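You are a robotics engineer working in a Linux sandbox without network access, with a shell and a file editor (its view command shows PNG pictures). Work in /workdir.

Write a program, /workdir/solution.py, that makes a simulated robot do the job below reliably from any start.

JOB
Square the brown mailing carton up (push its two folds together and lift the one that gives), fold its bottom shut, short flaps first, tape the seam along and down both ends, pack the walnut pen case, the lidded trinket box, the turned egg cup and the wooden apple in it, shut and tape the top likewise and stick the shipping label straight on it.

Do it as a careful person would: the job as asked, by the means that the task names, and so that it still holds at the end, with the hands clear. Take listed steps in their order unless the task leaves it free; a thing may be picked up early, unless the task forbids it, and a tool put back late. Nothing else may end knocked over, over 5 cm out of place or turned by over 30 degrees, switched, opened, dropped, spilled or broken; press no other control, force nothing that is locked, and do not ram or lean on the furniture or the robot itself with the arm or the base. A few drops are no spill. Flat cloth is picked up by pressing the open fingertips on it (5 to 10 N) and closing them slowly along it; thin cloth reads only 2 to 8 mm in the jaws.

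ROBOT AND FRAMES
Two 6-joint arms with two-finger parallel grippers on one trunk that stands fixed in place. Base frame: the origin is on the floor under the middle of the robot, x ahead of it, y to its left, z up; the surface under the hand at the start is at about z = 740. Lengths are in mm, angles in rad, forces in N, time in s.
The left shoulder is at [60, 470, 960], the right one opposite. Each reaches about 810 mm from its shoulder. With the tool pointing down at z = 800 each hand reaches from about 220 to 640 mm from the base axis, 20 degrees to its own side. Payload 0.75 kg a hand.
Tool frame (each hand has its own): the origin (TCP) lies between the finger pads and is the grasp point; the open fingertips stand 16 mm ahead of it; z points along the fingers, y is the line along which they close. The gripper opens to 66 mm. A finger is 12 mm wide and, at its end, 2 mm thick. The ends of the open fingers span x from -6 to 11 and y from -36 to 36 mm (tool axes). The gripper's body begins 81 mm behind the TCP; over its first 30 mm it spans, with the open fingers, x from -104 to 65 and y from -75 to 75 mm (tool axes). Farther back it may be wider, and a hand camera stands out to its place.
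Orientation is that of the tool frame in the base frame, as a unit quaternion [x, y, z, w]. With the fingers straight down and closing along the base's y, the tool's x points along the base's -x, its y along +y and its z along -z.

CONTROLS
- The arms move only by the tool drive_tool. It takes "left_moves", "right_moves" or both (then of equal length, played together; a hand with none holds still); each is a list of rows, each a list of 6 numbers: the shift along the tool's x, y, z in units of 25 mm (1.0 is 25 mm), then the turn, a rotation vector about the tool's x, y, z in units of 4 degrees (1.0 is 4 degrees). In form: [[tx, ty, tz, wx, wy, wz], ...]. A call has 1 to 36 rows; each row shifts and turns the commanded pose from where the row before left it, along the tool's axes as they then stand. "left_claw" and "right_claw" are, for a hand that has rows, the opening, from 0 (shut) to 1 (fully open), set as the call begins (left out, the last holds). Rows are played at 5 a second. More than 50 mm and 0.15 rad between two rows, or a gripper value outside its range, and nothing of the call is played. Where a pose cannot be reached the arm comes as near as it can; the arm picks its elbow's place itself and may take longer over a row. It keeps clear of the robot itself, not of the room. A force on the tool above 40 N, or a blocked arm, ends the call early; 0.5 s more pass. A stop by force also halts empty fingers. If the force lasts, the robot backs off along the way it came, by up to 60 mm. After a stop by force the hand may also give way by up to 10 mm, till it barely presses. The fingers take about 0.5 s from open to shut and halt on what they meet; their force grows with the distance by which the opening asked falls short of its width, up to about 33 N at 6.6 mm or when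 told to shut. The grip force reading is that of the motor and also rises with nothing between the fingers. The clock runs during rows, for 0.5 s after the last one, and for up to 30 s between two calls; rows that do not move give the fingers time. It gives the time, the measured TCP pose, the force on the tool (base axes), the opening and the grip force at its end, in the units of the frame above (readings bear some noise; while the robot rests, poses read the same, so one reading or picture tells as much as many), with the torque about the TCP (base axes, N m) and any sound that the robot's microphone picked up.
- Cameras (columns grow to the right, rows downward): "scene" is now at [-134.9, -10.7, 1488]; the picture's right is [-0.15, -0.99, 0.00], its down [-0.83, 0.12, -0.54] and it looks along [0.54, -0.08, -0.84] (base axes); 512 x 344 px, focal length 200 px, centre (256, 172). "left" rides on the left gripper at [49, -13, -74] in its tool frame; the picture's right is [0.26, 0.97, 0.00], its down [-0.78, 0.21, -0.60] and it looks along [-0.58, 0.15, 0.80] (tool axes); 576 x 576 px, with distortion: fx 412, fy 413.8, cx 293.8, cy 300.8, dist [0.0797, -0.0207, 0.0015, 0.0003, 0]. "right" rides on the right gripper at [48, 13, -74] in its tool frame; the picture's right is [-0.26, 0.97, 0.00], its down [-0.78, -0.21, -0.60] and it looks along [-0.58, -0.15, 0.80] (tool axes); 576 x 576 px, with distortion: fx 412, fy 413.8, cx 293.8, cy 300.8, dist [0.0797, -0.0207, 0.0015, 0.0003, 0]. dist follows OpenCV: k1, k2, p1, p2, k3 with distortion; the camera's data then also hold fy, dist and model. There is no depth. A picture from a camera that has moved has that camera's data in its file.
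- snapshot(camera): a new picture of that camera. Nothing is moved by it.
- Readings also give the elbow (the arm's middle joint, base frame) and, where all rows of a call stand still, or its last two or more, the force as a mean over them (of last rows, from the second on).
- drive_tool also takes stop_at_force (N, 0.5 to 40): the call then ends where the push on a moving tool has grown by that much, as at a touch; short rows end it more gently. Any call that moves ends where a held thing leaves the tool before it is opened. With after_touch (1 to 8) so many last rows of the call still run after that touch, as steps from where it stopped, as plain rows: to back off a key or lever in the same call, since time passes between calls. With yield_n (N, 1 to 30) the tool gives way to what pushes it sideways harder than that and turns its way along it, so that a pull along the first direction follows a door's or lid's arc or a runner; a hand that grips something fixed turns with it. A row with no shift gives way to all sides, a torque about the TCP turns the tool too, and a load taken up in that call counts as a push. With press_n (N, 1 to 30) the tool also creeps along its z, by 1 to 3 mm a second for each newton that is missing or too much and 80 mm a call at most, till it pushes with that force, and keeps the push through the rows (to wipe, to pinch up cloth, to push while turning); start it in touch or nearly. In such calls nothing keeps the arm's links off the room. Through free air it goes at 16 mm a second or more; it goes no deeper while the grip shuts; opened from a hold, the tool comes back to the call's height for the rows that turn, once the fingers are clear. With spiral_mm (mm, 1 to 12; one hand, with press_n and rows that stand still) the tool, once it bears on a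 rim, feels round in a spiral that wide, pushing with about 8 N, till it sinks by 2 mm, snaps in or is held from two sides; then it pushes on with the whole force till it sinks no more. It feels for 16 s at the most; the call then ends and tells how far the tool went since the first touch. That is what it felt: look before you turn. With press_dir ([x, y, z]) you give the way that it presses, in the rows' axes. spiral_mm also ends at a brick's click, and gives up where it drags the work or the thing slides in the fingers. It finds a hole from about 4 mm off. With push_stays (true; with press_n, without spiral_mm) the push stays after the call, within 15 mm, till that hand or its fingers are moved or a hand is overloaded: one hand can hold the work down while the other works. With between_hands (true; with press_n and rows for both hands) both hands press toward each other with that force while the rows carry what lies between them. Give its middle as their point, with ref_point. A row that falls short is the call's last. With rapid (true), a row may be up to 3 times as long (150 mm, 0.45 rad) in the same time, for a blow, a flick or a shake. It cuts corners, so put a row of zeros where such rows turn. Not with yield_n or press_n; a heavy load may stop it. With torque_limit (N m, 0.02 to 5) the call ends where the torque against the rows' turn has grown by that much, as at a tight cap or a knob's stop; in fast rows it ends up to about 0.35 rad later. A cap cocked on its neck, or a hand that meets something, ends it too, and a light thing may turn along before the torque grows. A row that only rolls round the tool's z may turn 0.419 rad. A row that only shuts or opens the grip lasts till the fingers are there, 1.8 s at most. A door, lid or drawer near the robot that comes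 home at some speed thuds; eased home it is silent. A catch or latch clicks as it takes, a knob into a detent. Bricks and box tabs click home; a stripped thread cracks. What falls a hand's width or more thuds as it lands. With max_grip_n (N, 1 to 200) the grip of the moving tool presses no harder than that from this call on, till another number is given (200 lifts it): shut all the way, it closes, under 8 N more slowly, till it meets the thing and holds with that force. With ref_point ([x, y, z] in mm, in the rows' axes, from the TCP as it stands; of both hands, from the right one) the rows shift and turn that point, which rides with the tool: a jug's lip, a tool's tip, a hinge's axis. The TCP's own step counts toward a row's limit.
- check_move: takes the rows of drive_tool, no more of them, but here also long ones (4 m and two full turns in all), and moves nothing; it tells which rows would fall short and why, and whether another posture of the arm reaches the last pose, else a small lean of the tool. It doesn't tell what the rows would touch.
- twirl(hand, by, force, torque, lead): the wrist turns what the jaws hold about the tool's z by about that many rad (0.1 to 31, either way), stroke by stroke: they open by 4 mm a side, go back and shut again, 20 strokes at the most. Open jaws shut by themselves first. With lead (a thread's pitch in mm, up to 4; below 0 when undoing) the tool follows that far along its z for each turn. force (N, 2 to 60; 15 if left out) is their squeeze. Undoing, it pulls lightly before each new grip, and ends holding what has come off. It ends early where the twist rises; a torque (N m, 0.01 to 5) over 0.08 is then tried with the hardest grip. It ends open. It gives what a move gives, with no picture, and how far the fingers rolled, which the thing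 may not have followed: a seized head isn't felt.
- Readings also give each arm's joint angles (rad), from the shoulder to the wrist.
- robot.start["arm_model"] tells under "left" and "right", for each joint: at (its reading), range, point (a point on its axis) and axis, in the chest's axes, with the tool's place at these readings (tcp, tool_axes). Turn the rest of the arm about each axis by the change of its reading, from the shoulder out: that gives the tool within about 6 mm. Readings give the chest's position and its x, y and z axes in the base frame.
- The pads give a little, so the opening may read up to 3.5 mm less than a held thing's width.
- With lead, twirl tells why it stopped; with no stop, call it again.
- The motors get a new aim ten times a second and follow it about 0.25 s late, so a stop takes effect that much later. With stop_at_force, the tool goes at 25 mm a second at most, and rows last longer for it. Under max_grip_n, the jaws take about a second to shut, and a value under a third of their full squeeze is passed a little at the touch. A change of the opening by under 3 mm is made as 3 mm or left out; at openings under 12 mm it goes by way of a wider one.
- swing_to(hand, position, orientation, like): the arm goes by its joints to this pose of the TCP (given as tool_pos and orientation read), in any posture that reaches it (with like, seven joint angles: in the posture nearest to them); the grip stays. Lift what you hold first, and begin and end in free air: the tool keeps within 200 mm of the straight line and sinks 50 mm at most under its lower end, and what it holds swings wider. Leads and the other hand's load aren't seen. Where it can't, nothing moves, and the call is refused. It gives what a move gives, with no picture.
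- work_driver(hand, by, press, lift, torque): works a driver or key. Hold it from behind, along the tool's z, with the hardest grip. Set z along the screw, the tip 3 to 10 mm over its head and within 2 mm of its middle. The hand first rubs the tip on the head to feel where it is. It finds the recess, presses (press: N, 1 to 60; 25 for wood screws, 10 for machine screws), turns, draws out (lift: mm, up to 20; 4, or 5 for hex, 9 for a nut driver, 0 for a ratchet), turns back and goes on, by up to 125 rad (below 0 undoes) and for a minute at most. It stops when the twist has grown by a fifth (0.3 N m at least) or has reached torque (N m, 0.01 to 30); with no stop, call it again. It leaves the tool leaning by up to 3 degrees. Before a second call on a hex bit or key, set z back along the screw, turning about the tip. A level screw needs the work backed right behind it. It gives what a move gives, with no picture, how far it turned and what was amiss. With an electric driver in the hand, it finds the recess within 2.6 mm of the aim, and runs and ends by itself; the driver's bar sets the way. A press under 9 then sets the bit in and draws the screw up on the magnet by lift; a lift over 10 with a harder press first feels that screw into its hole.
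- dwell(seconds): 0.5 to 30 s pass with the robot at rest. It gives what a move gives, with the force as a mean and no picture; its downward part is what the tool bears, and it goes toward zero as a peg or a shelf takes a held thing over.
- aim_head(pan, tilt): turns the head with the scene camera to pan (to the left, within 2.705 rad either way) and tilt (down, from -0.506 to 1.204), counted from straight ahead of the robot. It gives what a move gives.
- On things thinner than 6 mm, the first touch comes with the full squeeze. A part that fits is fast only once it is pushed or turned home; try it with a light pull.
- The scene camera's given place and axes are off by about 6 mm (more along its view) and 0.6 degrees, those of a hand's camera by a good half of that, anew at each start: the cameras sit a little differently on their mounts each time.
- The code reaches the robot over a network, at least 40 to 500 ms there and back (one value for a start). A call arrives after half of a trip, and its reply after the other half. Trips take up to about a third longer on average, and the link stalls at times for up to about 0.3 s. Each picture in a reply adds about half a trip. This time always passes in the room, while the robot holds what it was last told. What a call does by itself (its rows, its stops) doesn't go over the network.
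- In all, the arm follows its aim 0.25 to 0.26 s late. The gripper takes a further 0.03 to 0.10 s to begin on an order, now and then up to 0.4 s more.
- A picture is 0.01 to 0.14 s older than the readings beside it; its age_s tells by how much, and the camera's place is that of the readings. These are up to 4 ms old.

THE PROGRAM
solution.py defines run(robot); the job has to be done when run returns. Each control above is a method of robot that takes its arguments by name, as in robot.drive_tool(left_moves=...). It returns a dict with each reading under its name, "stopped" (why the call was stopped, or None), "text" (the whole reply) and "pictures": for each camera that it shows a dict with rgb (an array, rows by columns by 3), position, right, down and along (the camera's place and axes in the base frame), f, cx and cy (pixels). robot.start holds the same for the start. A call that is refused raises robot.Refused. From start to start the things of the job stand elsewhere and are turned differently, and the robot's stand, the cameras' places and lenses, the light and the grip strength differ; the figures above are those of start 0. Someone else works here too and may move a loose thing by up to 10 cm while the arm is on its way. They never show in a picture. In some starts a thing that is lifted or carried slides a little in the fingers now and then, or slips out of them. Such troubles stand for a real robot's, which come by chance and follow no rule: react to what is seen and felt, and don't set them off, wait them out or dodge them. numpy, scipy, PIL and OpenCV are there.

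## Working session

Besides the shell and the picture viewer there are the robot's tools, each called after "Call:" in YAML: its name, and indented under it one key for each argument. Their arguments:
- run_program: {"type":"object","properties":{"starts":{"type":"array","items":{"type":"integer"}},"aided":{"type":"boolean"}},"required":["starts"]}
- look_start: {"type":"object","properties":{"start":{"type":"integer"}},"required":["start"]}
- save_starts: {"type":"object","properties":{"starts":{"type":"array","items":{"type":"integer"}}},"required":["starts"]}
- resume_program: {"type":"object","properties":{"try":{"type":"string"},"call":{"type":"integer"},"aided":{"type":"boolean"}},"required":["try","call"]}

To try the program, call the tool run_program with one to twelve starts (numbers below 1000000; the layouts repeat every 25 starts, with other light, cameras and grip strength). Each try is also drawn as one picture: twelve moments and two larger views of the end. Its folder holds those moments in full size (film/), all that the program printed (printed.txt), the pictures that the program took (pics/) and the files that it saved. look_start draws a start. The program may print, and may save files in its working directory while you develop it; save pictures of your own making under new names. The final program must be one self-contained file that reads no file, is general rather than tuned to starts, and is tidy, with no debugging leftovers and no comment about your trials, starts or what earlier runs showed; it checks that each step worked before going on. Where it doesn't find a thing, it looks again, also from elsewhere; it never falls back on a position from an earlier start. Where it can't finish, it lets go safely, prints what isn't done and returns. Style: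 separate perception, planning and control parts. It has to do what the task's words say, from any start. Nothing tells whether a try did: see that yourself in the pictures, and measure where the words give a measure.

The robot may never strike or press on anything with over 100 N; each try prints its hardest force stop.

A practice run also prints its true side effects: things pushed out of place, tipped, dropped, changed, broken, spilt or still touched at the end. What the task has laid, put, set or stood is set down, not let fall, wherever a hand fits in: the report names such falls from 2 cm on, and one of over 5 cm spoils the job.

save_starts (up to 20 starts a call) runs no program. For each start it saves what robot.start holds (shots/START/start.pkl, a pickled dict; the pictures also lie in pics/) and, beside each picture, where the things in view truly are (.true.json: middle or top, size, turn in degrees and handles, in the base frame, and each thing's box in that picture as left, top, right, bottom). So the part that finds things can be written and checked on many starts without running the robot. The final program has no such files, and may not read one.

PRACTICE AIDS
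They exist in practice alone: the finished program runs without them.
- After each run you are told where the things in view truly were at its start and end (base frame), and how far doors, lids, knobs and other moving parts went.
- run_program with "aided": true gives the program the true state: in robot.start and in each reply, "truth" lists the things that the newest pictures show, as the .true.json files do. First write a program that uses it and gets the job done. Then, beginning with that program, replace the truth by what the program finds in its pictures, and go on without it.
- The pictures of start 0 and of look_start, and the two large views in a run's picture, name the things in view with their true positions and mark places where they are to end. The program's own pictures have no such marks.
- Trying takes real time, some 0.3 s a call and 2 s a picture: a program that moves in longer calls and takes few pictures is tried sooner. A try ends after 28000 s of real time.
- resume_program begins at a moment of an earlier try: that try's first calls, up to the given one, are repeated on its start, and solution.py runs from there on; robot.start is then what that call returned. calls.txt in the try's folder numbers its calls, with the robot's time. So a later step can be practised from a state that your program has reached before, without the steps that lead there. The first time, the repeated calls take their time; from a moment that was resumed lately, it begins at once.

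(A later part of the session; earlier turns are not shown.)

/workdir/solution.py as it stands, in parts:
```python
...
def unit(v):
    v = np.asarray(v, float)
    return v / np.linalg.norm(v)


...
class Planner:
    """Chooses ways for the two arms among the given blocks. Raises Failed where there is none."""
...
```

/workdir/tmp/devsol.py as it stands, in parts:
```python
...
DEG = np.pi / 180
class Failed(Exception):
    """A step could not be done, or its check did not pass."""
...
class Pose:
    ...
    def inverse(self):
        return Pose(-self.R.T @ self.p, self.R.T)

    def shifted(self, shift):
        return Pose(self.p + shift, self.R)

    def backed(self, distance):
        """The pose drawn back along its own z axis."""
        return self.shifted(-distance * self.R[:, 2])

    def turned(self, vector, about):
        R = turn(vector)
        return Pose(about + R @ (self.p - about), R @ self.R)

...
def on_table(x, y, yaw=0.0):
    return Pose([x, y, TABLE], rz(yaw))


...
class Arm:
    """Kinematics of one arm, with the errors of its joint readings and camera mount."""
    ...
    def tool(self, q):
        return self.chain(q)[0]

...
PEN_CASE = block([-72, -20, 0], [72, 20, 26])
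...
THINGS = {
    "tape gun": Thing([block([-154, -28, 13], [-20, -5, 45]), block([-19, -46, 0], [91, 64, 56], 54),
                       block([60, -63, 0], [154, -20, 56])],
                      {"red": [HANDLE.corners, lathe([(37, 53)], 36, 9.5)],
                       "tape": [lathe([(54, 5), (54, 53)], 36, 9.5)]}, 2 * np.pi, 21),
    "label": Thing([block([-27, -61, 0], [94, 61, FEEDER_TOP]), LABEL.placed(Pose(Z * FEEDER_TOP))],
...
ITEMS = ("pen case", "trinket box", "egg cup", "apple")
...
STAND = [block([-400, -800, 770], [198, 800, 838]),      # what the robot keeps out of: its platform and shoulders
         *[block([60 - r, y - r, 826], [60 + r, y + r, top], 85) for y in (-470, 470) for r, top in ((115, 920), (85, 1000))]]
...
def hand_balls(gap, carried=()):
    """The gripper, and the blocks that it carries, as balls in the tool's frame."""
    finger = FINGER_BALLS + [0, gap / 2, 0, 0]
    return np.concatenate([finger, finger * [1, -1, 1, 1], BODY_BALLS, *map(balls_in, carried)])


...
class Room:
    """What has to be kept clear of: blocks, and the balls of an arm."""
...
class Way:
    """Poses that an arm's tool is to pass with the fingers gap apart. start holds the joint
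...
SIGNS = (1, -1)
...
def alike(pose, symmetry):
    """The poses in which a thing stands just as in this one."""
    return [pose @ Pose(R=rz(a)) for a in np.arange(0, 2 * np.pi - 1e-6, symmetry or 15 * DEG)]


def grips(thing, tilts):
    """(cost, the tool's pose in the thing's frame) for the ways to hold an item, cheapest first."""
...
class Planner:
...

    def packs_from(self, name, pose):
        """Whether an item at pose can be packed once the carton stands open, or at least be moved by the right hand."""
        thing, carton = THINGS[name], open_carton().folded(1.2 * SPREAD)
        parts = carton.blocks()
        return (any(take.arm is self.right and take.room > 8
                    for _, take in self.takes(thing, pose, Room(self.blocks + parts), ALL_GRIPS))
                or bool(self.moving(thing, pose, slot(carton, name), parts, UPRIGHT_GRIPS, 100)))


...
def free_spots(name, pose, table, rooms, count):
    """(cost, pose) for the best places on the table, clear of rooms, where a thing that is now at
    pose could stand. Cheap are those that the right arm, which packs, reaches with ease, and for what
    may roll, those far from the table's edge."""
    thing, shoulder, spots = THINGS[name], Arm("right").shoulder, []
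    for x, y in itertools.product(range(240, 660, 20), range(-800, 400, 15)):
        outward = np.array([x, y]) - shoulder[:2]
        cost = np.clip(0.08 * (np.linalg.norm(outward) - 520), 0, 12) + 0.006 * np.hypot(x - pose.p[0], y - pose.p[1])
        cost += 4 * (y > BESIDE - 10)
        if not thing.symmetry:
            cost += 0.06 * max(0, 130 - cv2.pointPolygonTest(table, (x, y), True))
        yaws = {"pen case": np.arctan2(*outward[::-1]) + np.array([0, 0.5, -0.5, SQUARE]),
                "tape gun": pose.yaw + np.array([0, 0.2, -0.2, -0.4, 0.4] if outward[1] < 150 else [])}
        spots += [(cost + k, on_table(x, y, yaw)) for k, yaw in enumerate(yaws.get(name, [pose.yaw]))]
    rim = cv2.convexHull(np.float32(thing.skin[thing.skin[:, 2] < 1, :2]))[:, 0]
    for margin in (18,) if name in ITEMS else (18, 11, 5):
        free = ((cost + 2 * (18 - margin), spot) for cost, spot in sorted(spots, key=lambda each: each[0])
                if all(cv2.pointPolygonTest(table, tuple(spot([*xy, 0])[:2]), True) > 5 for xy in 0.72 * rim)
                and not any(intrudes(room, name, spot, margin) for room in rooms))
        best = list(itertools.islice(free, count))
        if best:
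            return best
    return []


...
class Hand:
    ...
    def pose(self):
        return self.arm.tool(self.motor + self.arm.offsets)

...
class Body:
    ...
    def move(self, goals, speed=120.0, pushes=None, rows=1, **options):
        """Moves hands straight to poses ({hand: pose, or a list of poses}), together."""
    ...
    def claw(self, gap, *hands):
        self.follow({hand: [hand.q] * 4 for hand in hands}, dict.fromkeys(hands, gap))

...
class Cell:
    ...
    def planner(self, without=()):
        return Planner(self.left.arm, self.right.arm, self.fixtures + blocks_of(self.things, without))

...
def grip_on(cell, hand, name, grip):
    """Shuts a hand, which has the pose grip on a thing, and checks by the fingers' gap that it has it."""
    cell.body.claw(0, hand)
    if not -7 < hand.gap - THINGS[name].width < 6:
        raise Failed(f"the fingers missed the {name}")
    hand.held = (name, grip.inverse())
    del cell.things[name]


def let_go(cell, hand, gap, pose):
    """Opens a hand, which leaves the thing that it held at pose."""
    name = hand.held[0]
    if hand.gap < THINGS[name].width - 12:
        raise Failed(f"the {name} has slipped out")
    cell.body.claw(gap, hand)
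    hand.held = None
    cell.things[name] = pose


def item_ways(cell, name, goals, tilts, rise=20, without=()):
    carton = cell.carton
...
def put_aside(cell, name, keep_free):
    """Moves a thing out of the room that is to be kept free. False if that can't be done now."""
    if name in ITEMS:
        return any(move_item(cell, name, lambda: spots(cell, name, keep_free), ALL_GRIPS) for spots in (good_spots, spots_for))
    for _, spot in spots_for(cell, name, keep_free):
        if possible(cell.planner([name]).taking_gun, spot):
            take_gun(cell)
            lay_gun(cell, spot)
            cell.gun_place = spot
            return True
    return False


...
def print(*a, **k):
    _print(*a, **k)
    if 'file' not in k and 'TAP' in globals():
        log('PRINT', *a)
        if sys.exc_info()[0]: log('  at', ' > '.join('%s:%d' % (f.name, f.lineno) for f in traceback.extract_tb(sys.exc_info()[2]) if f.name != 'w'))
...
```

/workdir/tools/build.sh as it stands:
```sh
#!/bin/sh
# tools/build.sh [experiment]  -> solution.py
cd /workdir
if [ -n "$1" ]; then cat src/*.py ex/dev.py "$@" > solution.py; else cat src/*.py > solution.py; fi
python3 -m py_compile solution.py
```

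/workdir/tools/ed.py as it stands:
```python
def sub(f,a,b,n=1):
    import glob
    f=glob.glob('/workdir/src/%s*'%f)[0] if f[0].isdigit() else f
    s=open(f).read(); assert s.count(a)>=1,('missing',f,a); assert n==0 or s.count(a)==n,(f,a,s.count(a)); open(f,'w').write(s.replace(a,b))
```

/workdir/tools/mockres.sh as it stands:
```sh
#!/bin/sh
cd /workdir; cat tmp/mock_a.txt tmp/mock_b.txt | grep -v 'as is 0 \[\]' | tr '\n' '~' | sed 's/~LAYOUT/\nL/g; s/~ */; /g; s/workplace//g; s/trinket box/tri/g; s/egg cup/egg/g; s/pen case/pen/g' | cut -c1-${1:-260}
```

```bash
cd /workdir && cat src/25_things.py | sed -n 1,200p
```

```text
# ======================================================================================
# Models of the things
# ======================================================================================

LONG, SHORT, HEIGHT, FLAP, CARD = 210.0, 140.0, 101.0, 71.0, 3.4
SQUARE = np.pi / 2


class Block:
    """A box-shaped solid: its middle's pose, its size and the radius of its upright edges."""

    def __init__(self, pose, size, rounding=0.0):
        self.pose, self.size, self.rounding = pose, np.array(size, float), rounding

    @property
    def corners(self):
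        return box_corners(self.pose, self.size)

    @property
    def skin(self):
        """Points all round its sides, and round its axis."""
        half = self.size / 2
        angles = np.linspace(0, 2 * np.pi, 13)[:-1]
        core = np.array([[x, y] for x in np.linspace(-1, 1, 7) for y in np.linspace(-1, 1, 7)
                         if max(abs(x), abs(y)) == 1]) * (half[:2] - self.rounding)
        ring = self.rounding * np.column_stack([np.cos(angles), np.sin(angles)])
        rim = np.unique(np.round(np.r_[(core[:, None] + ring).reshape(-1, 2), 0.4 * ring]), axis=0)
        return self.pose([[x, y, z] for x, y in rim for z in (-half[2], 0, half[2])])

    def placed(self, pose):
        return Block(pose @ self.pose, self.size, self.rounding)


def block(low, high, rounding=0.0):
    low, high = np.array(low, float), np.array(high, float)
    return Block(Pose((low + high) / 2), high - low, rounding)


class Carton:
    """The carton. Its frame lies in the tube's middle, x along the long walls and z toward the
    end that is worked on. Walls 0 to 3 face -y, +x, +y and -x. lean is the short walls' angle
    to x; flaps holds the inward angles of the four flaps at the +z end, then at the other."""

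    def __init__(self, pose, lean=SQUARE, flaps=None):
        self.pose, self.lean = pose, lean
        self.flaps = np.zeros((2, 4)) if flaps is None else np.array(flaps, float)

    def placed(self, pose):
        return Carton(pose, self.lean, self.flaps)

    def wall(self, k):
        """The middle of a wall's inner face: x along the wall, y into the carton."""
        middle = (X * LONG / 2 if k % 2 else -rz(self.lean)[:, 0] * SHORT / 2) * (1 if k < 2 else -1)
        return self.pose @ Pose(middle, rz((self.lean if k % 2 else 0) + np.pi * (k // 2)))

    def hinge(self, k, end=0):
        """The middle of a flap's crease: x along it, y into the carton, z out of the tube."""
        return (self.wall(k) @ Pose(R=ry(np.pi * end))
                @ Pose([0, -CARD / 2, HEIGHT / 2 - 3.6 * (k % 2)]))

    def flap(self, k, end=0, angle=None):
        """As hinge, but with z along the flap."""
        return self.hinge(k, end) @ Pose(R=rx(-(self.flaps[end, k] if angle is None else angle)))

    def blocks(self, without=()):
        """The walls and flaps, without the given flaps of the end that is worked on."""
        parts = []
        for k, width in enumerate((LONG, SHORT) * 2):
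            tall = HEIGHT / 2 - 3.6 * (k % 2)
            wall = block([-width / 2 - 1, -CARD, -tall], [width / 2 + 1, 0, tall])
            sheet = block([2.5 - width / 2, -CARD / 2, 0], [width / 2 - 2.5, CARD / 2, FLAP + 0.3])
            parts.append(wall.placed(self.wall(k)))
            parts += [sheet.placed(self.flap(k, end)) for end in (0, 1) if end or k not in without]
        return parts

    def boxes(self, without=()):
        return np.array([part.corners for part in self.blocks(without)])

    def covers(self, point):
        """Whether a point lies within the carton's outline, as seen from above."""
        outline = cv2.convexHull(np.float32(self.boxes().reshape(-1, 3)[:, :2]))
        return cv2.pointPolygonTest(outline, tuple(point[:2]), False) >= 0

    def resting(self):
        """The carton moved up or down onto the table."""
        low = self.boxes(without=range(4))[..., 2].min()
        return self.placed(self.pose.shifted(Z * (TABLE - low)))

    def folded(self, degrees):
        """The carton with the flaps of the end that is worked on at these angles."""
        return Carton(self.pose, self.lean, [np.ones(4) * degrees * DEG, self.flaps[1]])

    @property
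    def stands(self):
        return self.pose.R[2, 2] > 0.5

    @property
    def place(self):
        """Where a lying carton lies, as lying_carton takes it."""
        return on_table(*self.wall(0).p[:2], self.pose.yaw)

    def reversed(self):
        """The same carton, with x toward its other end."""
        return Carton(self.pose @ Pose(R=rz(np.pi)), self.lean, self.flaps[:, [2, 3, 0, 1]])

    def over(self):
        """The same carton, with the other end as the one that is worked on."""
        return Carton(self.pose @ Pose(R=rx(np.pi)), np.pi - self.lean, self.flaps[::-1, [2, 1, 0, 3]])


def lying_carton(place, lean):
    """The carton on its front wall, with the bottom as the end that is worked on. place lies
    under that wall's middle, with x from the left fold to the right one and y to the top."""
    middle = [np.cos(lean) * SHORT / 2, 0, np.sin(lean) * SHORT / 2 + CARD]
    return Carton(place @ Pose(middle, rx(np.pi / 2)), lean)


FLAT_LEAN = 2 * DEG
FLAT_BOXES = lying_carton(Pose(), FLAT_LEAN).boxes()
FLAT_MIDDLE = np.array([SHORT / 2, 0, 5])
LID, FLOOR, END = HEIGHT / 2 + CARD / 2, 1.5 * CARD - HEIGHT / 2, LONG / 2 + CARD    # of the shut carton


def lathe(profile, x=0.0, y=0.0):
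    """Points on a round solid, from (radius, height) pairs."""
    angles = np.arange(36) * np.pi / 18
    return np.array([[x + r * np.cos(a), y + r * np.sin(a), z] for r, z in profile for a in angles])


class Thing:
    """A loose thing, in a frame that lies on the table under its middle: the blocks that it
    fills, and what it looks like as {colour: convex solids}. symmetry is the least turn that
    leaves it the same (0 if round). It is gripped along its y, where it is width wide, at
    height hold and depth behind the fingertips."""

    def __init__(self, blocks, looks, symmetry=0.0, width=0.0, hold=0.0, depth=0.0):
        self.blocks, self.looks, self.symmetry = blocks, looks, symmetry
        self.width, self.hold, self.depth = width, hold, depth
        self.skin = np.concatenate([part.skin for part in blocks])

    def blocks_at(self, pose):
        return [part.placed(pose) for part in self.blocks]


def round_item(width, height, colour, profiles, hold, depth):
    return Thing([block([-width / 2, -width / 2, 0], [width / 2, width / 2, height], width / 2)],
                 {colour: [lathe(profile) for profile in profiles]}, 0.0, width, hold, depth)


def blocks_of(things, without=()):
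    """The blocks of things ({name: pose})."""
    return [part for name, pose in things.items() if name not in without for part in THINGS[name].blocks_at(pose)]


PEN_CASE = block([-72, -20, 0], [72, 20, 26])
LABEL, FEEDER_TOP = block([-50, -30, -0.2], [50, 30, 0]), 75.0
HANDLE = block([-153, -27, 15], [-24, -6, 43])
ROLLER, ROLLER_RADIUS = np.array([141.5, -50.7, 29.0]), 12.0
ROLL, ROLL_RADIUS = np.array([36, 9.5, 29.0]), 54.0
GUN_CENTRE, GUN_WEIGHT = np.array([25, 0, 29.0]), 5.0
THINGS = {
    "tape gun": Thing([block([-154, -28, 13], [-20, -5, 45]), block([-19, -46, 0], [91, 64, 56], 54),
                       block([60, -63, 0], [154, -20, 56])],
                      {"red": [HANDLE.corners, lathe([(37, 53)], 36, 9.5)],
                       "tape": [lathe([(54, 5), (54, 53)], 36, 9.5)]}, 2 * np.pi, 21),
    "label": Thing([block([-27, -61, 0], [94, 61, FEEDER_TOP]), LABEL.placed(Pose(Z * FEEDER_TOP))],
                   {"white": [LABEL.corners + Z * FEEDER_TOP]}, 2 * np.pi),
    "peeled label": Thing([block([-50, -32, -24], [54, 32, 10])], {"white": [LABEL.corners]}, 2 * np.pi),
    "trinket box": round_item(52, 43, "purple", [[(25, 0), (26, 27), (23, 34), (4, 43)]], 22, 9),
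    "apple": round_item(54, 41, "orange", [[(13, 0), (23, 7), (27, 19), (24, 31), (15, 38)]], 19, 8),
    "pen case": Thing([PEN_CASE], {"walnut": [PEN_CASE.corners]}, np.pi, 40, 19, 8),
    "egg cup": round_item(44, 42, "pale", [[(19, 0), (19, 4), (8, 14)], [(8, 12), (18, 24), (22, 42)]], 39, 13)}
ITEMS = ("pen case", "trinket box", "egg cup", "apple")
LAID_OUT = ("tape gun", "label", "trinket box", "apple", "pen case", "egg cup")
GUN = THINGS["tape gun"]
GUN_ON_EDGE = [Pose([0, 29 * sign, height], ry(pitch * DEG) @ rx(sign * SQUARE))    # how else it can come to rest
               for sign, pitch, height in ((1, -7, 45), (-1, -21, 50))]

TABLE_TOP = block([-400, -1500, 600], [1500, 1500, TABLE])
STAND = [block([-400, -800, 770], [198, 800, 838]),      # what the robot keeps out of: its platform and shoulders
         *[block([60 - r, y - r, 826], [60 + r, y + r, top], 85) for y in (-470, 470) for r, top in ((115, 920), (85, 1000))]]
UNSEEN = block([0, -900, TABLE], [900, 900, 850])        # what things may fill till they are found


def backdrop(front):
    """The room behind x = front, where the board with the instructions leans."""
    return block([0, -900, 0], [400, 900, 330]).placed(Pose([front, 0, TABLE], ry(20 * DEG)))
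```

```bash
cd /workdir && cat src/60_cell.py; grep -n "def grips" -A22 src/44_poses.py; W=170 tools/lg.sh 100_211 183 200
```

```text
# ======================================================================================
# The job: keeping track of the scene and getting about in it
# ======================================================================================


class Cell:
    """The robot, and what it knows of the table and the things on it."""

    def __init__(self, robot):
        self.body = Body(robot)
        self.eyes = Eyes(self.body)
        self.left, self.right = self.body.left, self.body.right
        self.fixtures, self.table, self.rear = STAND + [UNSEEN], None, np.inf
        self.gun_home = self.gun_place = None    # where the tape gun lay at first, and where it is kept
        self.things, self.packed = {}, {}        # poses on the table, and in the carton's frame
        self.fallen = set()                      # the things that have slipped out of the fingers
        self.stiff = False                       # whether the carton's folds have withstood a push
        self.carton = self.label = None          # label: its pose once it is on the carton

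    def planner(self, without=()):
        return Planner(self.left.arm, self.right.arm, self.fixtures + blocks_of(self.things, without))

    def carton_blocks(self, carton=None):
        """The carton's blocks, and those of what is in it."""
        carton = carton or self.carton
        if carton is None:
            return []
        return carton.blocks() + [part.placed(carton.pose) for part in blocks_of(self.packed)]

    # ---- getting about

    def other(self, hand):
        return self.left if hand is self.right else self.right

    def go(self, hand, q, gap=None):
        """Takes a hand to joint angles q, clear of everything, and opens it to gap."""
        room = Room([TABLE_TOP] + self.fixtures + blocks_of(self.things) + self.carton_blocks(),
                    self.other(hand).balls(self.other(hand).carried))
        balls = hand_balls(hand.gap if gap is None else gap, hand.carried)
        self.body.travel(hand, plan_route(hand.arm, balls, hand.q, q, room, hand.held), gap=gap)

    def begin(self, way):
        """Takes a hand to the start of its way, and returns that hand."""
        hand = self.body.hands[way.arm.name]
        self.go(hand, way.start, None if hand.held else way.gap)
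        self.body.settle(hand, within=3)
        return hand

    def alone(self, way):
        """As begin, with the other hand out of the way."""
        self.park(self.other(self.body.hands[way.arm.name]))
        return self.begin(way)

    def free_hands(self):
        return [hand for hand in (self.left, self.right) if not hand.held and not hand.push.any()]

    def parked(self):
        return [hand for hand in (self.left, self.right) if np.abs(hand.q - PARKED[hand.name]).max() < 0.2]

    def park(self, *hands):
        """Takes the given hands, or both, out of the way, unless they hold or press something."""
        for hand in hands or (self.left, self.right):
            if hand in self.free_hands() and hand not in self.parked():
                self.go(hand, PARKED[hand.name])
                if hand.gap < 45:
                    self.body.claw(FULL_GAP, hand)

    # ---- seeing

    def calibrate(self):
        """Finds the flat carton and measures the cameras and the arms against it."""
        body, eyes, arms = self.body, self.eyes, {name: hand.arm for name, hand in self.body.hands.items()}
        body.follow({hand: joint_path(hand.arm, [hand.q, PARKED[name]]) for name, hand in body.hands.items()},
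                    dict.fromkeys(body.hands.values(), FULL_GAP))
        for pan, tilt in ((-0.25, 0.9), (-0.6, 0.9), (0.2, 0.9)):
            body.aim_head(pan, tilt)
            flat = find_flat(eyes.view())
            if flat:
                break
        else:
            raise Failed("the flat carton isn't to be seen")
        outlines, fingertips = [], []
        for name, hand in body.hands.items():
            views, hand.arm.errors = [], np.zeros(12)
            for q in in_turn(hand.q, calibration_postures(hand.arm, flat(FLAT_MIDDLE))):
                self.go(hand, q)
                views.append(eyes.view(hand))
            self.park(hand)
            eyes.gains[name] = colour_gains(views, flat)
            for view in views:
                view.balance(eyes.gains[name])
            outlines += filter(None, [lock_on(view, flat(FLAT_BOXES), ON_TABLE) or lock_on(view, flat(FLAT_BOXES), ON_FLOOR)
                                      for view in views])
            fingertips.append(Fingertips(views))
        if min(sum(outline.view.hand == name for outline in outlines) for name in HANDS) < 4:
            raise Failed("the hands' cameras don't show the flat carton well")
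        flat, misses = calibrate(arms, outlines, fingertips, flat)
        if max(misses[:len(outlines)]) > 2.5:
            raise Failed("the pictures of the flat carton don't agree")
        body.aim_head(-0.25, 0.9)
        eyes.head_error = Pose()
        head = eyes.view()
        eyes.gains["scene"] = colour_gains([head], flat)
        head.balance(eyes.gains["scene"])
        eyes.head_error = head_error(head, flat)
        self.carton, self.table = lying_carton(flat, FLAT_LEAN), find_table(head)

    def solids(self, without=()):
        """What may hide a thing or be taken for it: the carton and the other things."""
        carton = [] if self.carton is None or "carton" in without else list(self.carton.boxes())
        held = {hand.held[0]: hand.pose @ hand.held[1] for hand in (self.left, self.right) if hand.held}
        return carton + [points for name, pose in {**self.things, **held}.items() if name not in without
                         for solids in placed_looks(THINGS[name].looks, pose).values() for points in solids]

    def sight(self, name, view, anywhere=False):
        """Notes where the view shows a thing, near its known place or anywhere. False if nowhere."""
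        thing, guess = THINGS[name], None if anywhere else self.things[name]
        pose = find_on_table(view, thing.looks, thing.symmetry, guess and on_table(*guess.p[:2], guess.yaw), self.solids([name]))
        if not pose and name in self.fallen - set(ITEMS) and anywhere:
            pose = find_on_table(view, thing.looks, thing.symmetry, None, self.solids([name]), facing=np.pi)
        if not pose and name in self.fallen & set(ITEMS):
            pose = find_on_card(view, thing, guess, self.solids([name, "carton"]))
            pose = pose if pose and self.carton.covers(pose.p) else None
        if pose is None or name in ITEMS and pose.p[0] > self.rear:    # that would be a drawing on the board
            return False
        self.things[name] = pose
        return True

    def look_at(self, hands, target, distance, directions):
        """A view of target from the camera of one of the hands, or None if none gets there."""
        way = self.planner().viewing([hand.arm for hand in hands], target, distance, directions, self.carton_blocks())
        busy = [hand for hand in (self.left, self.right) if hand not in self.free_hands()]
        if way and all(ball_gap(way.balls[0], hand.balls(hand.carried)) > 25 for hand in busy):
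            return self.eyes.view(self.alone(way))
        return None

    def seek(self, names):
        """Finds things with the head's camera, and failing that with those of the hands."""

        def unseen(names, view, anywhere=True):
            return [name for name in list(names) if not (name in self.things and self.sight(name, view)
                                                         or anywhere and self.sight(name, view, True))]

        missing = unseen(names, self.eyes.view(), anywhere=False)
        if missing:
            self.park()
            missing = unseen(missing, self.eyes.view())
        known = [self.things[name].p + step for name in missing if name in self.things
                 for step in 90 * np.array([0 * X, Y, -Y, -X, X])]
        for spot in known + [on_table(x, y).p for x in (600, 440, 300) for y in (100, -80, -260, -440, -620)]:
            if missing and cv2.pointPolygonTest(self.table, tuple(spot[:2]), True) > -60:
                directions = [Z + 0.3 * unit((spot - self.carton.pose.p) * [1, 1, 0]), Z, Z - 0.4 * X, Z - X]
                view = self.look_at(self.free_hands(), spot, 380, directions)
                missing = unseen(missing, view) if view else missing
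        if missing:
            raise Failed(f"the {missing[0]} isn't to be seen")

    def approach(self, name, plan):
        """Takes a hand to the start of the first of the ways that plan() gives for a thing, and
        plans anew by what its camera shows there, or on the way. Returns the hand and the ways, or None."""
        sure = False
        for attempt in range(6):
            ways = plan()
            if not ways:
                return None
            first, before = ways[0], self.things[name]
            if not sure and (attempt % 2 or not faces(first, before(THINGS[name].skin))):
                directions = [Z + k * unit(first.arm.shoulder - before.p) for k in (0.5, 1, 2, 4)]
                first = self.planner().viewing([first.arm], before.p, 270, directions, self.carton_blocks()) or first
            hand = self.alone(first)
            if sure:
                return hand, ways
            seen = self.sight(name, self.eyes.view(hand))
            sure = seen and self.things[name].apart(before)[0] < 18
            if not seen or not (sure or attempt):
                self.park(hand)
                self.seek([name])
        raise Failed(f"the {name} isn't where it seems to be")

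    def close_in(self, hand, name, pose, near):
        """Brings a hand's fingers round a thing. From near before it, it looks whether that is still there,
        and follows it if it is a little off. Along the line of sight, the picture tells little."""
        before = self.things[name]
        self.body.move({hand: pose.backed(near)})
        self.body.settle(hand)
        view = self.eyes.view(hand)
        gone = not self.sight(name, view) and is_gone(view, placed_looks(THINGS[name].looks, before))
        off, line = self.things[name].p - before.p, unit(pose.p - hand.pose(hand.arm.mount.p))
        shift = (off - off @ line * line) * [1, 1, 0]
        if gone or np.linalg.norm(shift) > 14 or np.any(np.array(self.things[name].apart(before)) > [32, 7 * DEG]):
            raise Failed(f"the {name} has been moved")
        if np.linalg.norm(shift) > 6:
            pose = pose.shifted(shift)
            self.body.move({hand: pose.backed(near)}, 60)
        self.body.arrive(hand, pose, 45)

    def has_slid(self, hand, by):
        """Whether what a hand holds is seen to have shifted by that much anywhere; that is noted."""
        name, before = hand.held
        views = [self.eyes.view(each) for each in (None, self.other(hand))]
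        now = fit_held(views, THINGS[name].looks, hand.pose, before, self.solids([name])) or before
        slid = np.abs(now(THINGS[name].skin) - before(THINGS[name].skin)).max() > by
        if slid:
            hand.held = name, now
        return slid

    def track(self, *hands, flaps=(), slack=16.0, shapes=()):
        """Notes where the head, the parked hands and the given ones see the carton, and the angles of the given
        flaps. It is looked for within slack of where it should be, then farther off and in other shapes."""
        views = [self.eyes.view(hand) for hand in (None, *hands, *self.parked())]
        others = self.solids(["carton"])
        carton = fit_carton(views, self.carton, others, flaps, slack)
        if carton is None:
            guess = find_carton(views[0], [self.carton, *shapes], others)
            carton = guess and fit_carton(views, guess, others, flaps, slack)
        if carton is None:
            raise Failed("the carton isn't as it should be")
        self.carton = carton
        return carton


192:def grips(thing, tilts):
193-    """(cost, the tool's pose in the thing's frame) for the ways to hold an item, cheapest first."""
194-    options = [(0.12 * tilt + 0.12 * abs(along) + (sign < 0) * 0.1,
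195-                tip_at(np.array([along, 0, thing.hold]), ry(sign * tilt * DEG) @ axes(-Z, X),
196-                       z=FINGERTIP - thing.depth))
197-               for tilt in tilts for sign in SIGNS[:1 + (tilt > 0)]
198-               for along in ((0, 25, -25) if thing.symmetry else (0,))]
199-    return sorted(options, key=lambda option: option[0])
200-
201-
188 SIGHT pen case right True [ 627.7 -390.2] -174 err [10.8 2.6] 1.4 age 0 0.0s
191 PRINT Trouble with the step 'make room': the fingers missed the pen case.
191 at attempt:3335 > make_room:3271 > clear:2601 > <genexpr>:2601 > put_aside:2585 > <genexpr>:2585 > move_item:2433 > grip_on:2402
191 PRINT failed at call 191
199 snap scene bbf=0
200 snap scene bbf=0
```

```bash
cd /workdir && python3 - <<'E'
import sys; sys.path.insert(0,'tools')
from ed import sub
sub('46','''    pose could stand. Cheap are those that the right arm, which packs, reaches with ease, and for what
    may roll, those far from the table's edge."""''','''    pose could stand. Cheap are those that the right arm, which packs, reaches with ease, and for the
    items, above all those that may roll, the ones far from the table's edge."""''')
sub('46','''        if not thing.symmetry:
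            cost += 0.06 * max(0, 130 - cv2.pointPolygonTest(table, (x, y), True))
''','''        if name in ITEMS:
            inside = cv2.pointPolygonTest(table, (x, y), True)
            cost += max(0, 0.12 * (70 - inside) if thing.symmetry else 0.06 * (130 - inside))
''')
sub('46','''    def packs_from(self, name, pose):''','''    def rolling(self, arm, tool, pose):
        """The way that tips the pen case, which the tool holds on its narrow side at pose, toward
        a broad one. Its detail is where the case then comes to lie."""
        options = []
        for sign in SIGNS:
            poses = [tool.turned(-sign * angle * DEG * pose.R[:, 0], pose(13 * sign * Y)).shifted(0.12 * angle * Z)
                     for angle in range(0, 49, 8)]
            options.append((0, poses + [poses[-1].backed(70)], on_table(*pose(33 * sign * Y)[:2], pose.yaw)))
        return self.way("lay the pen case flat", [arm], options, 40)

    def packs_from(self, name, pose):''')
sub('62','''    cell.body.claw(0, hand)
    if not -7 < hand.gap - THINGS[name].width < 6:
        raise Failed(f"the fingers missed the {name}")
    hand.held = (name, grip.inverse())
    del cell.things[name]
''','''    cell.body.claw(0, hand)
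    if name == "pen case" and -5 < hand.gap - PEN_CASE.size[2] < 3:
        roll_flat(cell, hand, hand.aim @ grip.inverse())
        raise Failed("the pen case stood on its narrow side")
    if not -7 < hand.gap - THINGS[name].width < 6:
        raise Failed(f"the fingers missed the {name}")
    hand.held = (name, grip.inverse())
    del cell.things[name]


def roll_flat(cell, hand, pose):
    """Lays the pen case, which the hand holds on its narrow side at pose, on a broad one."""
    way = cell.planner(["pen case"]).rolling(hand.arm, hand.aim, pose)
    cell.body.move({hand: way[1:-1]}, 30)
    cell.body.claw(way.gap, hand)
    cell.things["pen case"] = way.detail
    cell.body.move({hand: way[-1]}, 40)
''')
E
sed -n 1,200p src/42_routes.py | grep -n "def best_way" -A48; cat tools/go.sh tools/mockbg.sh; tools/mv.sh 100_211 184 192
```

```text
175:def best_way(arm, options, gap, room, carried=(), enough=25.0, backward=False):
176-    """Of options (cost, poses, detail), the way with the most room for its cost, or None."""
177-    best, top, balls = None, -np.inf, hand_balls(gap, carried)
178-    for cost, poses, detail in options:
179-        if enough - cost > top:
180-            way = Way(arm, poses, gap, balls, room, cost, detail, backward)
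181-            if way.room > 0 and min(way.room, enough) - cost > top:
182-                best, top = way, min(way.room, enough) - cost
183-    return best
#!/bin/sh
# tools/go.sh "python for DEV" : builds solution.py with the harness
cd /workdir; cat src/*.py ex/dev.py > solution.py; echo "DEV.update($1)" >> solution.py; [ -n "$2" ] && cat $2 >> solution.py; python3 -m py_compile solution.py
#!/bin/sh
cd /workdir; export OMP_NUM_THREADS=1 OPENBLAS_NUM_THREADS=1
nohup nice python3 tools/mock.py $(seq 0 2 24) > tmp/mock_a.txt 2>&1 &
nohup nice python3 tools/mock.py $(seq 1 2 23) > tmp/mock_b.txt 2>&1 &
184 settle:2126| r [629 -388 814] lag [-2 -0 -2] F [0 0 -1] gap 57
185 settle:2126| r [625 -388 809] lag [2 0 2] F [-1 0 1] gap 57
186 settle:2126| r [627 -389 809] lag [-0 0 2] F [-5 0 0] gap 57
187 settle:2126| r [627 -387 811] lag [-0 -0 0] F [8 2 -2] gap 57
188 SIGHT pen case right True [627 -390] -174 err [10 2] 1 age 0 0s
189 arrive:2132| r [625 -386 764] lag [2 -1 2] F [-2 0 2] gap 57
190 settle:2126| r [628 -388 766] lag [-0 -0 0] F [-6 -1 1] gap 57
191 claw:2138| r [628 -387 766] lag [-1 -0 0] F [-2 0 2] gap 25
191 PRINT Trouble with the step 'make room': the fingers missed the pen case.
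191 at attempt:3335 > make_room:3271 > clear:2601 > <genexpr>:2601 > put_aside:2585 > <genexpr>:2585 > move_item:2433 > grip_on:2402
191 PRINT failed at call 191
192 release:2539| r [628 -387 766] lag [-1 -0 0] F [-3 0 3] gap 25
```

```bash
cd /workdir && tools/go.sh "tries=12,src='100_211',call=189,last='make room'" && tools/mockbg.sh
```

```text
(no output)
```

Call:
resume_program:
  try: "100_start211"
  call: 189
  aided: true

```text
start 211: the program ran to its end; ended at 810 s after 220 calls; force stops 0; side effects: pen case was dropped, not set down; walnut pen case was let fall 5 cm into its place; picture: runs/102_start211/film.png
truly, at the start (base frame, mm): walnut pen case middle [630.0, -247.0, 753.0], turned -169.0 degrees; brown mailing carton inside top [368.0, -306.0, 813.0], turned -71.0 degrees; lidded trinket box middle [427.0, -101.0, 761.0], turned -133.0 degrees; turned egg cup middle [299.0, -24.0, 761.0], turned 43.0 degrees; wooden apple middle [432.0, 25.0, 760.0], turned -91.0 degrees; shipping label middle [574.0, -8.0, 815.0], turned -86.0 degrees; brown mailing carton back bottom flap middle [376.0, -452.0, 751.0], turned to 0.0 degrees (shut 90.0, open 0.0); brown mailing carton back wall middle [457.0, -423.0, 751.0], turned to 178.0 degrees (shut 90.0, open 0.0); label feeder middle [607.0, -6.0, 777.0], turned -86.0 degrees; brown mailing carton front bottom flap middle [329.0, -320.0, 742.0], turned to 0.0 degrees (shut 90.0, open 0.0); brown mailing carton left bottom flap middle [321.0, -286.0, 748.0], turned to 0.0 degrees (shut 90.0, open 0.0); brown mailing carton back top flap middle [538.0, -394.0, 751.0], turned to 0.0 degrees (shut 90.0, open 0.0); brown mailing carton left wall middle [399.0, -258.0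, 748.0], turned to 2.0 degrees (shut 90.0, open 0.0); brown mailing carton left top flap middle [476.0, -231.0, 748.0], turned to 0.0 degrees (shut 90.0, open 0.0); red tape gun middle [483.0, -658.0, 769.0], turned 11.0 degrees; brown mailing carton front top flap middle [492.0, -263.0, 742.0], turned to 0.0 degrees (shut 90.0, open 0.0)
truly, at the end (base frame, mm): brown mailing carton middle [410.0, -291.0, 742.0], turned -71.0 degrees; walnut pen case middle [616.0, -364.0, 767.0], turned -174.0 degrees; brown mailing carton inside top [367.0, -306.0, 814.0], turned -71.0 degrees; lidded trinket box middle [427.0, -101.0, 761.0], turned -133.0 degrees; turned egg cup middle [299.0, -24.0, 761.0], turned 43.0 degrees; wooden apple middle [432.0, 25.0, 760.0], turned -91.0 degrees; shipping label middle [574.0, -8.0, 815.0], turned -86.0 degrees; brown mailing carton back bottom flap middle [375.0, -452.0, 750.0], turned to 0.0 degrees (shut 90.0, open 0.0)
truly, parts that move: brown mailing carton back bottom flap turns from 90 (shut) to 0 (open) degrees: 0 at the start, 0 to 0 on the way, 0 at the end; brown mailing carton back wall turns from 90 (shut) to 0 (open) degrees: 178 at the start, 178 to 178 on the way, 178 at the end; brown mailing carton front bottom flap turns from 90 (shut) to 0 (open) degrees: 0 at the start, 0 to 0.2 on the way, 0.2 at the end; brown mailing carton left bottom flap turns from 90 (shut) to 0 (open) degrees: 0 at the start, 0 to 0 on the way, 0 at the end; brown mailing carton back top flap turns from 90 (shut) to 0 (open) degrees: 0 at the start, 0 to 0.8 on the way, 0.7 at the end; brown mailing carton left wall turns from 90 (shut) to 0 (open) degrees: 2 at the start, 2 to 2 on the way, 2 at the end; brown mailing carton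 left top flap turns from 90 (shut) to 0 (open) degrees: 0 at the start, 0 to 0 on the way, 0 at the end; brown mailing carton front top flap turns from 90 (shut) to 0 (open) degrees: 0 at the start, 0 to 0.3 on the way, 0.3 at the end
Trouble with the step 'make room': a move was stopped (stopped in row 7 (right hand): the held thing left the tool; the commanded pose is now the measured one).
failed at call 62
Trouble with the step 'make room': the pen case isn't to be seen.
failed at call 149
Trouble with the step 'make room': there is no room or reach to lay the pen case flat.
failed at call 194
Trouble with the step 'make room': there is no room or reach to lay the pen case flat.
failed at call 222
Trouble with the step 'make room': there is no room or reach to lay the pen case flat.
failed at call 253
Trouble with the step 'make room': there is no room or reach to lay the pen case flat.
failed at call 294
Trouble with the step 'make room': the pen case isn't where it seems to be.
failed at call 351
Trouble with the step 'make room': there is no room or reach to lay the pen case flat.
failed at call 401
Not done from make room call 409
```

```bash
cd /workdir && tools/build.sh; pgrep -f mock.py; tools/mockres.sh 150; sed -n 125,174p src/42_routes.py; cat src/*.py ex/dev.py > tmp/devsol.py; cat > tmp/c9.py <<'E'
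exec(open('solution.py').read())
arm=Arm('right'); pose=on_table(627.7,-390.2,-174*DEG)
for cost,grip in grips(THINGS['pen case'],(0,20))[:6]:
  for pp in alike(pose,np.pi):
    tool=pp@grip
    for sign in SIGNS:
        poses=[tool.turned(-sign*a*DEG*pp.R[:,0],pp(13*sign*Y)).shifted(0.12*a*Z) for a in range(0,49,8)]
        poses+= [poses[-1].backed(70)]
        print(round(cost,1),sign,[round(Way(arm,poses[:n],40,hand_balls(40,()),Room(STAND),0,None,False).room,1) for n in range(1,9)])
E
python3 tmp/c9.py
```

```text
LAYOUT 0;  [(428, -185, -87)] ['tri', 'apple', 'pen', 'egg'] 9s; items []; OK calls 658 pics 138 t 1201 cpu 21
L 2;  [(420, -61, -96), (390, -140, -96)] ['apple', 'egg'] 7s; items []; OK calls 683 pics 163 t 1239 cpu 26
L 4;  as is 0 ['tri', 'apple', 'egg'] 1s; rake (21, 35, -55); rake (21, 35, -55); items []; OK calls 667 pics 148 t 1238 cpu 16
L 6;  as is 0 ['tri', 'apple', 'egg'] 1s; items []; OK calls 661 pics 153 t 1242 cpu 19
L 8;  [(389, -164, -83), (390, -110, -83)] ['tri', 'apple', 'pen', 'egg'] 2s; items []; OK calls 665 pics 141 t 1212 cpu 15
L 10;  [(390, -110, -80)] ['tri', 'apple'] 1s; HIT right apple 0 arrive:2143<close_in:2377; items []; OK calls 666 pics 160 t 1216 cpu 18
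L 12;  [(416, -96, -87)] ['apple', 'egg'] 1s; rake (23, 35, -40); rake (23, 35, -40); items []; OK calls 684 pics 165 t 1250 cpu 19
L 14;  as is 0 ['tri', 'apple', 'egg'] 1s; items []; OK calls 641 pics 143 t 1184 cpu 14
L 16;  [(397, -251, -80)] ['tri', 'apple', 'pen', 'egg'] 3s; items []; OK calls 654 pics 138 t 1194 cpu 15
L 18;  [(364, -152, -98), (378, -140, -98)] ['tri', 'apple', 'pen', 'egg'] 3s; items [('app', 580, -170)]; OK calls 689 pics 157 t 1267 cpu 28
L 20;  as is 0 ['tri', 'apple', 'pen', 'egg'] 1s; items []; OK calls 643 pics 135 t 1181 cpu 12
L 22;  [(390, -215, -89)] ['tape gun', 'tri', 'apple', 'pen', 'egg'] 5s; items []; OK calls 676 pics 140 t 1270 cpu 25
L 24;  as is 0 ['tri', 'apple', 'egg'] 1s; items []; OK calls 647 pics 143 t 1207 cpu 14
L 1;  [(409, -176, -87)] ['tri', 'apple', 'pen', 'egg'] 7s; items []; OK calls 681 pics 154 t 1256 cpu 26
L 3;  [(370, -106, -80), (390, -140, -80)] ['tape gun', 'apple', 'pen', 'egg'] 9s; items []; OK calls 684 pics 151 t 1276 cpu 26
L 5;  [(393, -197, -82)] ['tri', 'apple', 'pen'] 4s; items []; OK calls 670 pics 152 t 1236 cpu 22
L 7;  [(385, -261, -84), (390, -200, -84)] ['tri', 'apple', 'pen', 'egg'] 7s; items []; HIT arms -1 bear_down:2101<dab:3221; HIT arms -1 claw:2149<sti
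L 9;  [(390, -170, -95)] ['tri', 'apple', 'egg'] 5s; items []; OK calls 654 pics 146 t 1216 cpu 19
L 11;  [(417, -290, -80), (402, -200, -80)] ['tri', 'apple', 'pen', 'egg'] 6s; items []; OK calls 667 pics 141 t 1226 cpu 18
L 13;  [(402, -140, -94)] ['tri', 'apple', 'egg'] 3s; rake (6, 52, -55); rake (6, 52, -55); items []; OK calls 670 pics 151 t 1236 cpu 18
L 15;  [(382, -118, -90)] ['tri', 'apple', 'pen', 'egg'] 4s; items []; OK calls 677 pics 154 t 1228 cpu 21
L 17;  as is 0 ['tri', 'apple', 'pen'] 1s; items []; OK calls 642 pics 143 t 1166 cpu 14
L 19;  [(402, -155, -82)] ['tape gun', 'tri', 'egg'] 3s; rake (26, 45, -55); rake (26, 45, -55); items [('app', 580, -170)]; OK calls 708 pics 167 t 1
L 21;  as is 0 ['tri', 'apple', 'egg'] 1s; items []; OK calls 642 pics 143 t 1180 cpu 14
L 23;  [(392, -139, -91), (402, -110, -91)] ['apple', 'pen', 'egg'] 4s; items []; OK calls 664 pics 149 t 1217 cpu 17; 
        target = start + (goal - start) * rng.uniform() + spread * rng.normal(size=6) - [0, 0.3, 0, 0, 0, 0]
        branch = min(tree, key=lambda way: length([way[-1], target]))
        q = branch[-1] + (target - branch[-1]) * min(1, rng.uniform(60, 400) / length([branch[-1], target]))
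        if arm.spare(q) > 0.02 and abs(q[4]) > 0.25 and free(branch[-1], q):
            tree.append(branch + [q])
            mate = min(opposite, key=lambda way: length([way[-1], q]))
            if free(q, mate[-1]):
                found.append(shortened((tree[-1] + mate[::-1])[::1 if attempt % 2 else -1]))
        if len(found) >= 5 or found and attempt > 600:
            return min(found, key=length)
    raise Failed(f"the {arm.name} arm finds no clear way to {np.round(arm.tool(goal).p)}")


class Way:
    """Poses that an arm's tool is to pass with the fingers gap apart. start holds the joint
    angles for the first one; the wrist is bent backward only if need be, or if that is asked for.
    room is the least distance (mm) on the way from an obstacle, from the end of the arm's reach,
    or between the gripper's body and the table."""

    def __init__(self, arm, poses, gap, balls, room, cost=0.0, detail=None, backward=False):
        self.arm, self.poses, self.gap, self.cost, self.detail = arm, poses, gap, cost, detail
        self.start, self.room, self.balls, chosen = None, -1000.0, [], None
        first = arm.joints(poses[0])
        for penalty in () if first is None else (0,) if backward else (0, 12):
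            path = [other_wrist(first) if penalty or backward else first]
            while len(path) < len(poses) and path[-1] is not None:
                path.append(arm.joints(poses[len(path)], path[-1]))
            if path[-1] is None:
                return
            if len(path) < 2 or np.abs(np.diff(path, axis=0)).max() < 1.3:
                spare = min(200 * min(min(arm.spare(q), q[4] * np.sign(path[0][4]) - 0.15) for q in path), 60)
                if min(spare, 25) - penalty > min(self.room, 25):
                    chosen, self.start, self.room = path, path[0], spare
            if self.room > 13:
                break
        if self.room > 0:
            self.balls = [arm_balls(arm, q, balls) for q in chosen]
            body = np.concatenate([each[FINGERS:FINGERS + len(BODY_BALLS)] for each in self.balls])
            self.room = min(self.room, room.clearance(np.concatenate(self.balls)),
                            np.min(body[:, 2] - body[:, 3]) - TABLE)

    def __getitem__(self, index):
        return self.poses[index]

    @property
    def merit(self):
        """A measure by which to compare ways; those with the wrist bent backward lose a little."""
        return min(self.room, 15) - self.cost - 4 * (self.start[4] < 0)


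0.0 1 [np.float64(33.2), np.float64(33.2), np.float64(30.7), np.float64(24.4), np.float64(14.7), np.float64(1.1), np.float64(-18.1), -1000.0]
0.0 -1 [np.float64(33.2), np.float64(31.2), np.float64(25.7), np.float64(16.5), np.float64(2.8), np.float64(-18.5), -1000.0, -1000.0]
0.0 1 [np.float64(-10.5), np.float64(-10.5), np.float64(-10.5), np.float64(-10.5), np.float64(-10.5), np.float64(-10.5), np.float64(-29.3), -1000.0]
0.0 -1 [np.float64(-10.5), np.float64(-17.5), np.float64(-17.5), np.float64(-17.5), np.float64(-17.5), np.float64(-17.5), np.float64(-17.5), np.float64(-20.7)]
2.4 1 [np.float64(57.2), np.float64(57.2), np.float64(57.0), np.float64(56.5), np.float64(53.3), np.float64(39.7), np.float64(25.1), np.float64(25.1)]
2.4 -1 [np.float64(57.2), np.float64(57.1), np.float64(56.7), np.float64(56.1), np.float64(53.3), np.float64(39.7), np.float64(25.1), np.float64(25.1)]
2.4 1 [-1000.0, -1000.0, -1000.0, -1000.0, -1000.0, -1000.0, -1000.0, -1000.0]
2.4 -1 [-1000.0, -1000.0, -1000.0, -1000.0, -1000.0, -1000.0, -1000.0, -1000.0]
2.5 1 [-1000.0, -1000.0, -1000.0, -1000.0, -1000.0, -1000.0, -1000.0, -1000.0]
2.5 -1 [-1000.0, -1000.0, -1000.0, -1000.0, -1000.0, -1000.0, -1000.0, -1000.0]
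2.5 1 [np.float64(-5.9), np.float64(-5.9), np.float64(-5.9), np.float64(-5.9), np.float64(-5.9), np.float64(-5.9), np.float64(-5.9), np.float64(-5.9)]
2.5 -1 [np.float64(-5.9), -1000.0, -1000.0, -1000.0, -1000.0, -1000.0, -1000.0, -1000.0]
3.0 1 [np.float64(55.6), np.float64(55.6), np.float64(53.8), np.float64(48.2), np.float64(39.9), np.float64(28.7), np.float64(14.7), np.float64(14.7)]
3.0 -1 [np.float64(55.6), np.float64(54.5), np.float64(50.1), np.float64(42.6), np.float64(32.1), np.float64(18.5), np.float64(1.3), np.float64(-15.2)]
3.0 1 [np.float64(-10.8), np.float64(-10.8), np.float64(-10.8), np.float64(-20.2), -1000.0, -1000.0, -1000.0, -1000.0]
3.0 -1 [np.float64(-10.8), np.float64(-17.5), np.float64(-17.5), np.float64(-17.5), np.float64(-17.5), -1000.0, -1000.0, -1000.0]
3.0 1 [np.float64(-5.9), np.float64(-5.9), np.float64(-10.8), -1000.0, -1000.0, -1000.0, -1000.0, -1000.0]
3.0 -1 [np.float64(-5.9), np.float64(-12.2), -1000.0, -1000.0, -1000.0, -1000.0, -1000.0, -1000.0]
3.0 1 [np.float64(-10.2), np.float64(-10.2), np.float64(-10.2), np.float64(-10.2), np.float64(-10.2), np.float64(-10.2), np.float64(-10.2), np.float64(-10.2)]
3.0 -1 [np.float64(-10.2), np.float64(-17.5), np.float64(-17.5), np.float64(-17.5), np.float64(-17.5), np.float64(-17.5), np.float64(-17.5), np.float64(-17.5)]
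5.4 1 [np.float64(59.3), np.float64(59.3), np.float64(59.0), np.float64(58.1), np.float64(53.3), np.float64(39.7), np.float64(25.1), np.float64(25.1)]
5.4 -1 [np.float64(59.3), np.float64(59.1), np.float64(58.5), np.float64(57.6), np.float64(53.3), np.float64(39.7), np.float64(25.1), np.float64(25.1)]
5.4 1 [-1000.0, -1000.0, -1000.0, -1000.0, -1000.0, -1000.0, -1000.0, -1000.0]
5.4 -1 [-1000.0, -1000.0, -1000.0, -1000.0, -1000.0, -1000.0, -1000.0, -1000.0]
```

```bash
cd /workdir && python3 - <<'E'
import sys; sys.path.insert(0,'tools')
from ed import sub
sub('46','''        a broad one. Its detail is where the case then comes to lie."""
        options = []
        for sign in SIGNS:
            poses = [tool.turned(-sign * angle * DEG * pose.R[:, 0], pose(13 * sign * Y)).shifted(0.12 * angle * Z)
                     for angle in range(0, 49, 8)]
            options.append((0, poses + [poses[-1].backed(70)], on_table(*pose(33 * sign * Y)[:2], pose.yaw)))
''','''        a broad one, and draws it nearer if need be. Its detail is where the case then comes to lie."""
        inward, options = unit((arm.shoulder - pose.p) * [1, 1, 0]), []
        for pull, sign in itertools.product((0, 25, 50, 75), SIGNS):
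            shift = pull * inward + (6 + 0.1 * pull) * Z
            poses = [tool.turned(-sign * share * 48 * DEG * pose.R[:, 0], pose(13 * sign * Y)).shifted(share * shift)
                     for share in np.linspace(0, 1, 7)]
            options.append((0.5 * pull, poses + [poses[-1].backed(50)], on_table(*(pose(33 * sign * Y) + shift)[:2], pose.yaw)))
''')
E
tools/build.sh; cat > tmp/c9.py <<'E'
exec(open('solution.py').read())
arm=Arm('right'); pose=on_table(627.7,-390.2,-174*DEG)
for cost,grip in grips(THINGS['pen case'],(0,20))[:2]:
    w=Planner(Arm('left'),arm,STAND).rolling(arm,pose@grip,pose); print(w.cost,w.room,w.detail.p)
E
python3 tmp/c9.py; rm -rf tmp/src_103; cp -r src tmp/src_103; grep -n "truth\|open(\|DEV" solution.py | head; wc -l solution.py
```

```text
12.5 15.670687067746858 [ 606.39282754 -426.49919017  740.        ]
0.0 25.30047398986642 [ 631.14943929 -423.01922255  740.        ]
3383 solution.py
```

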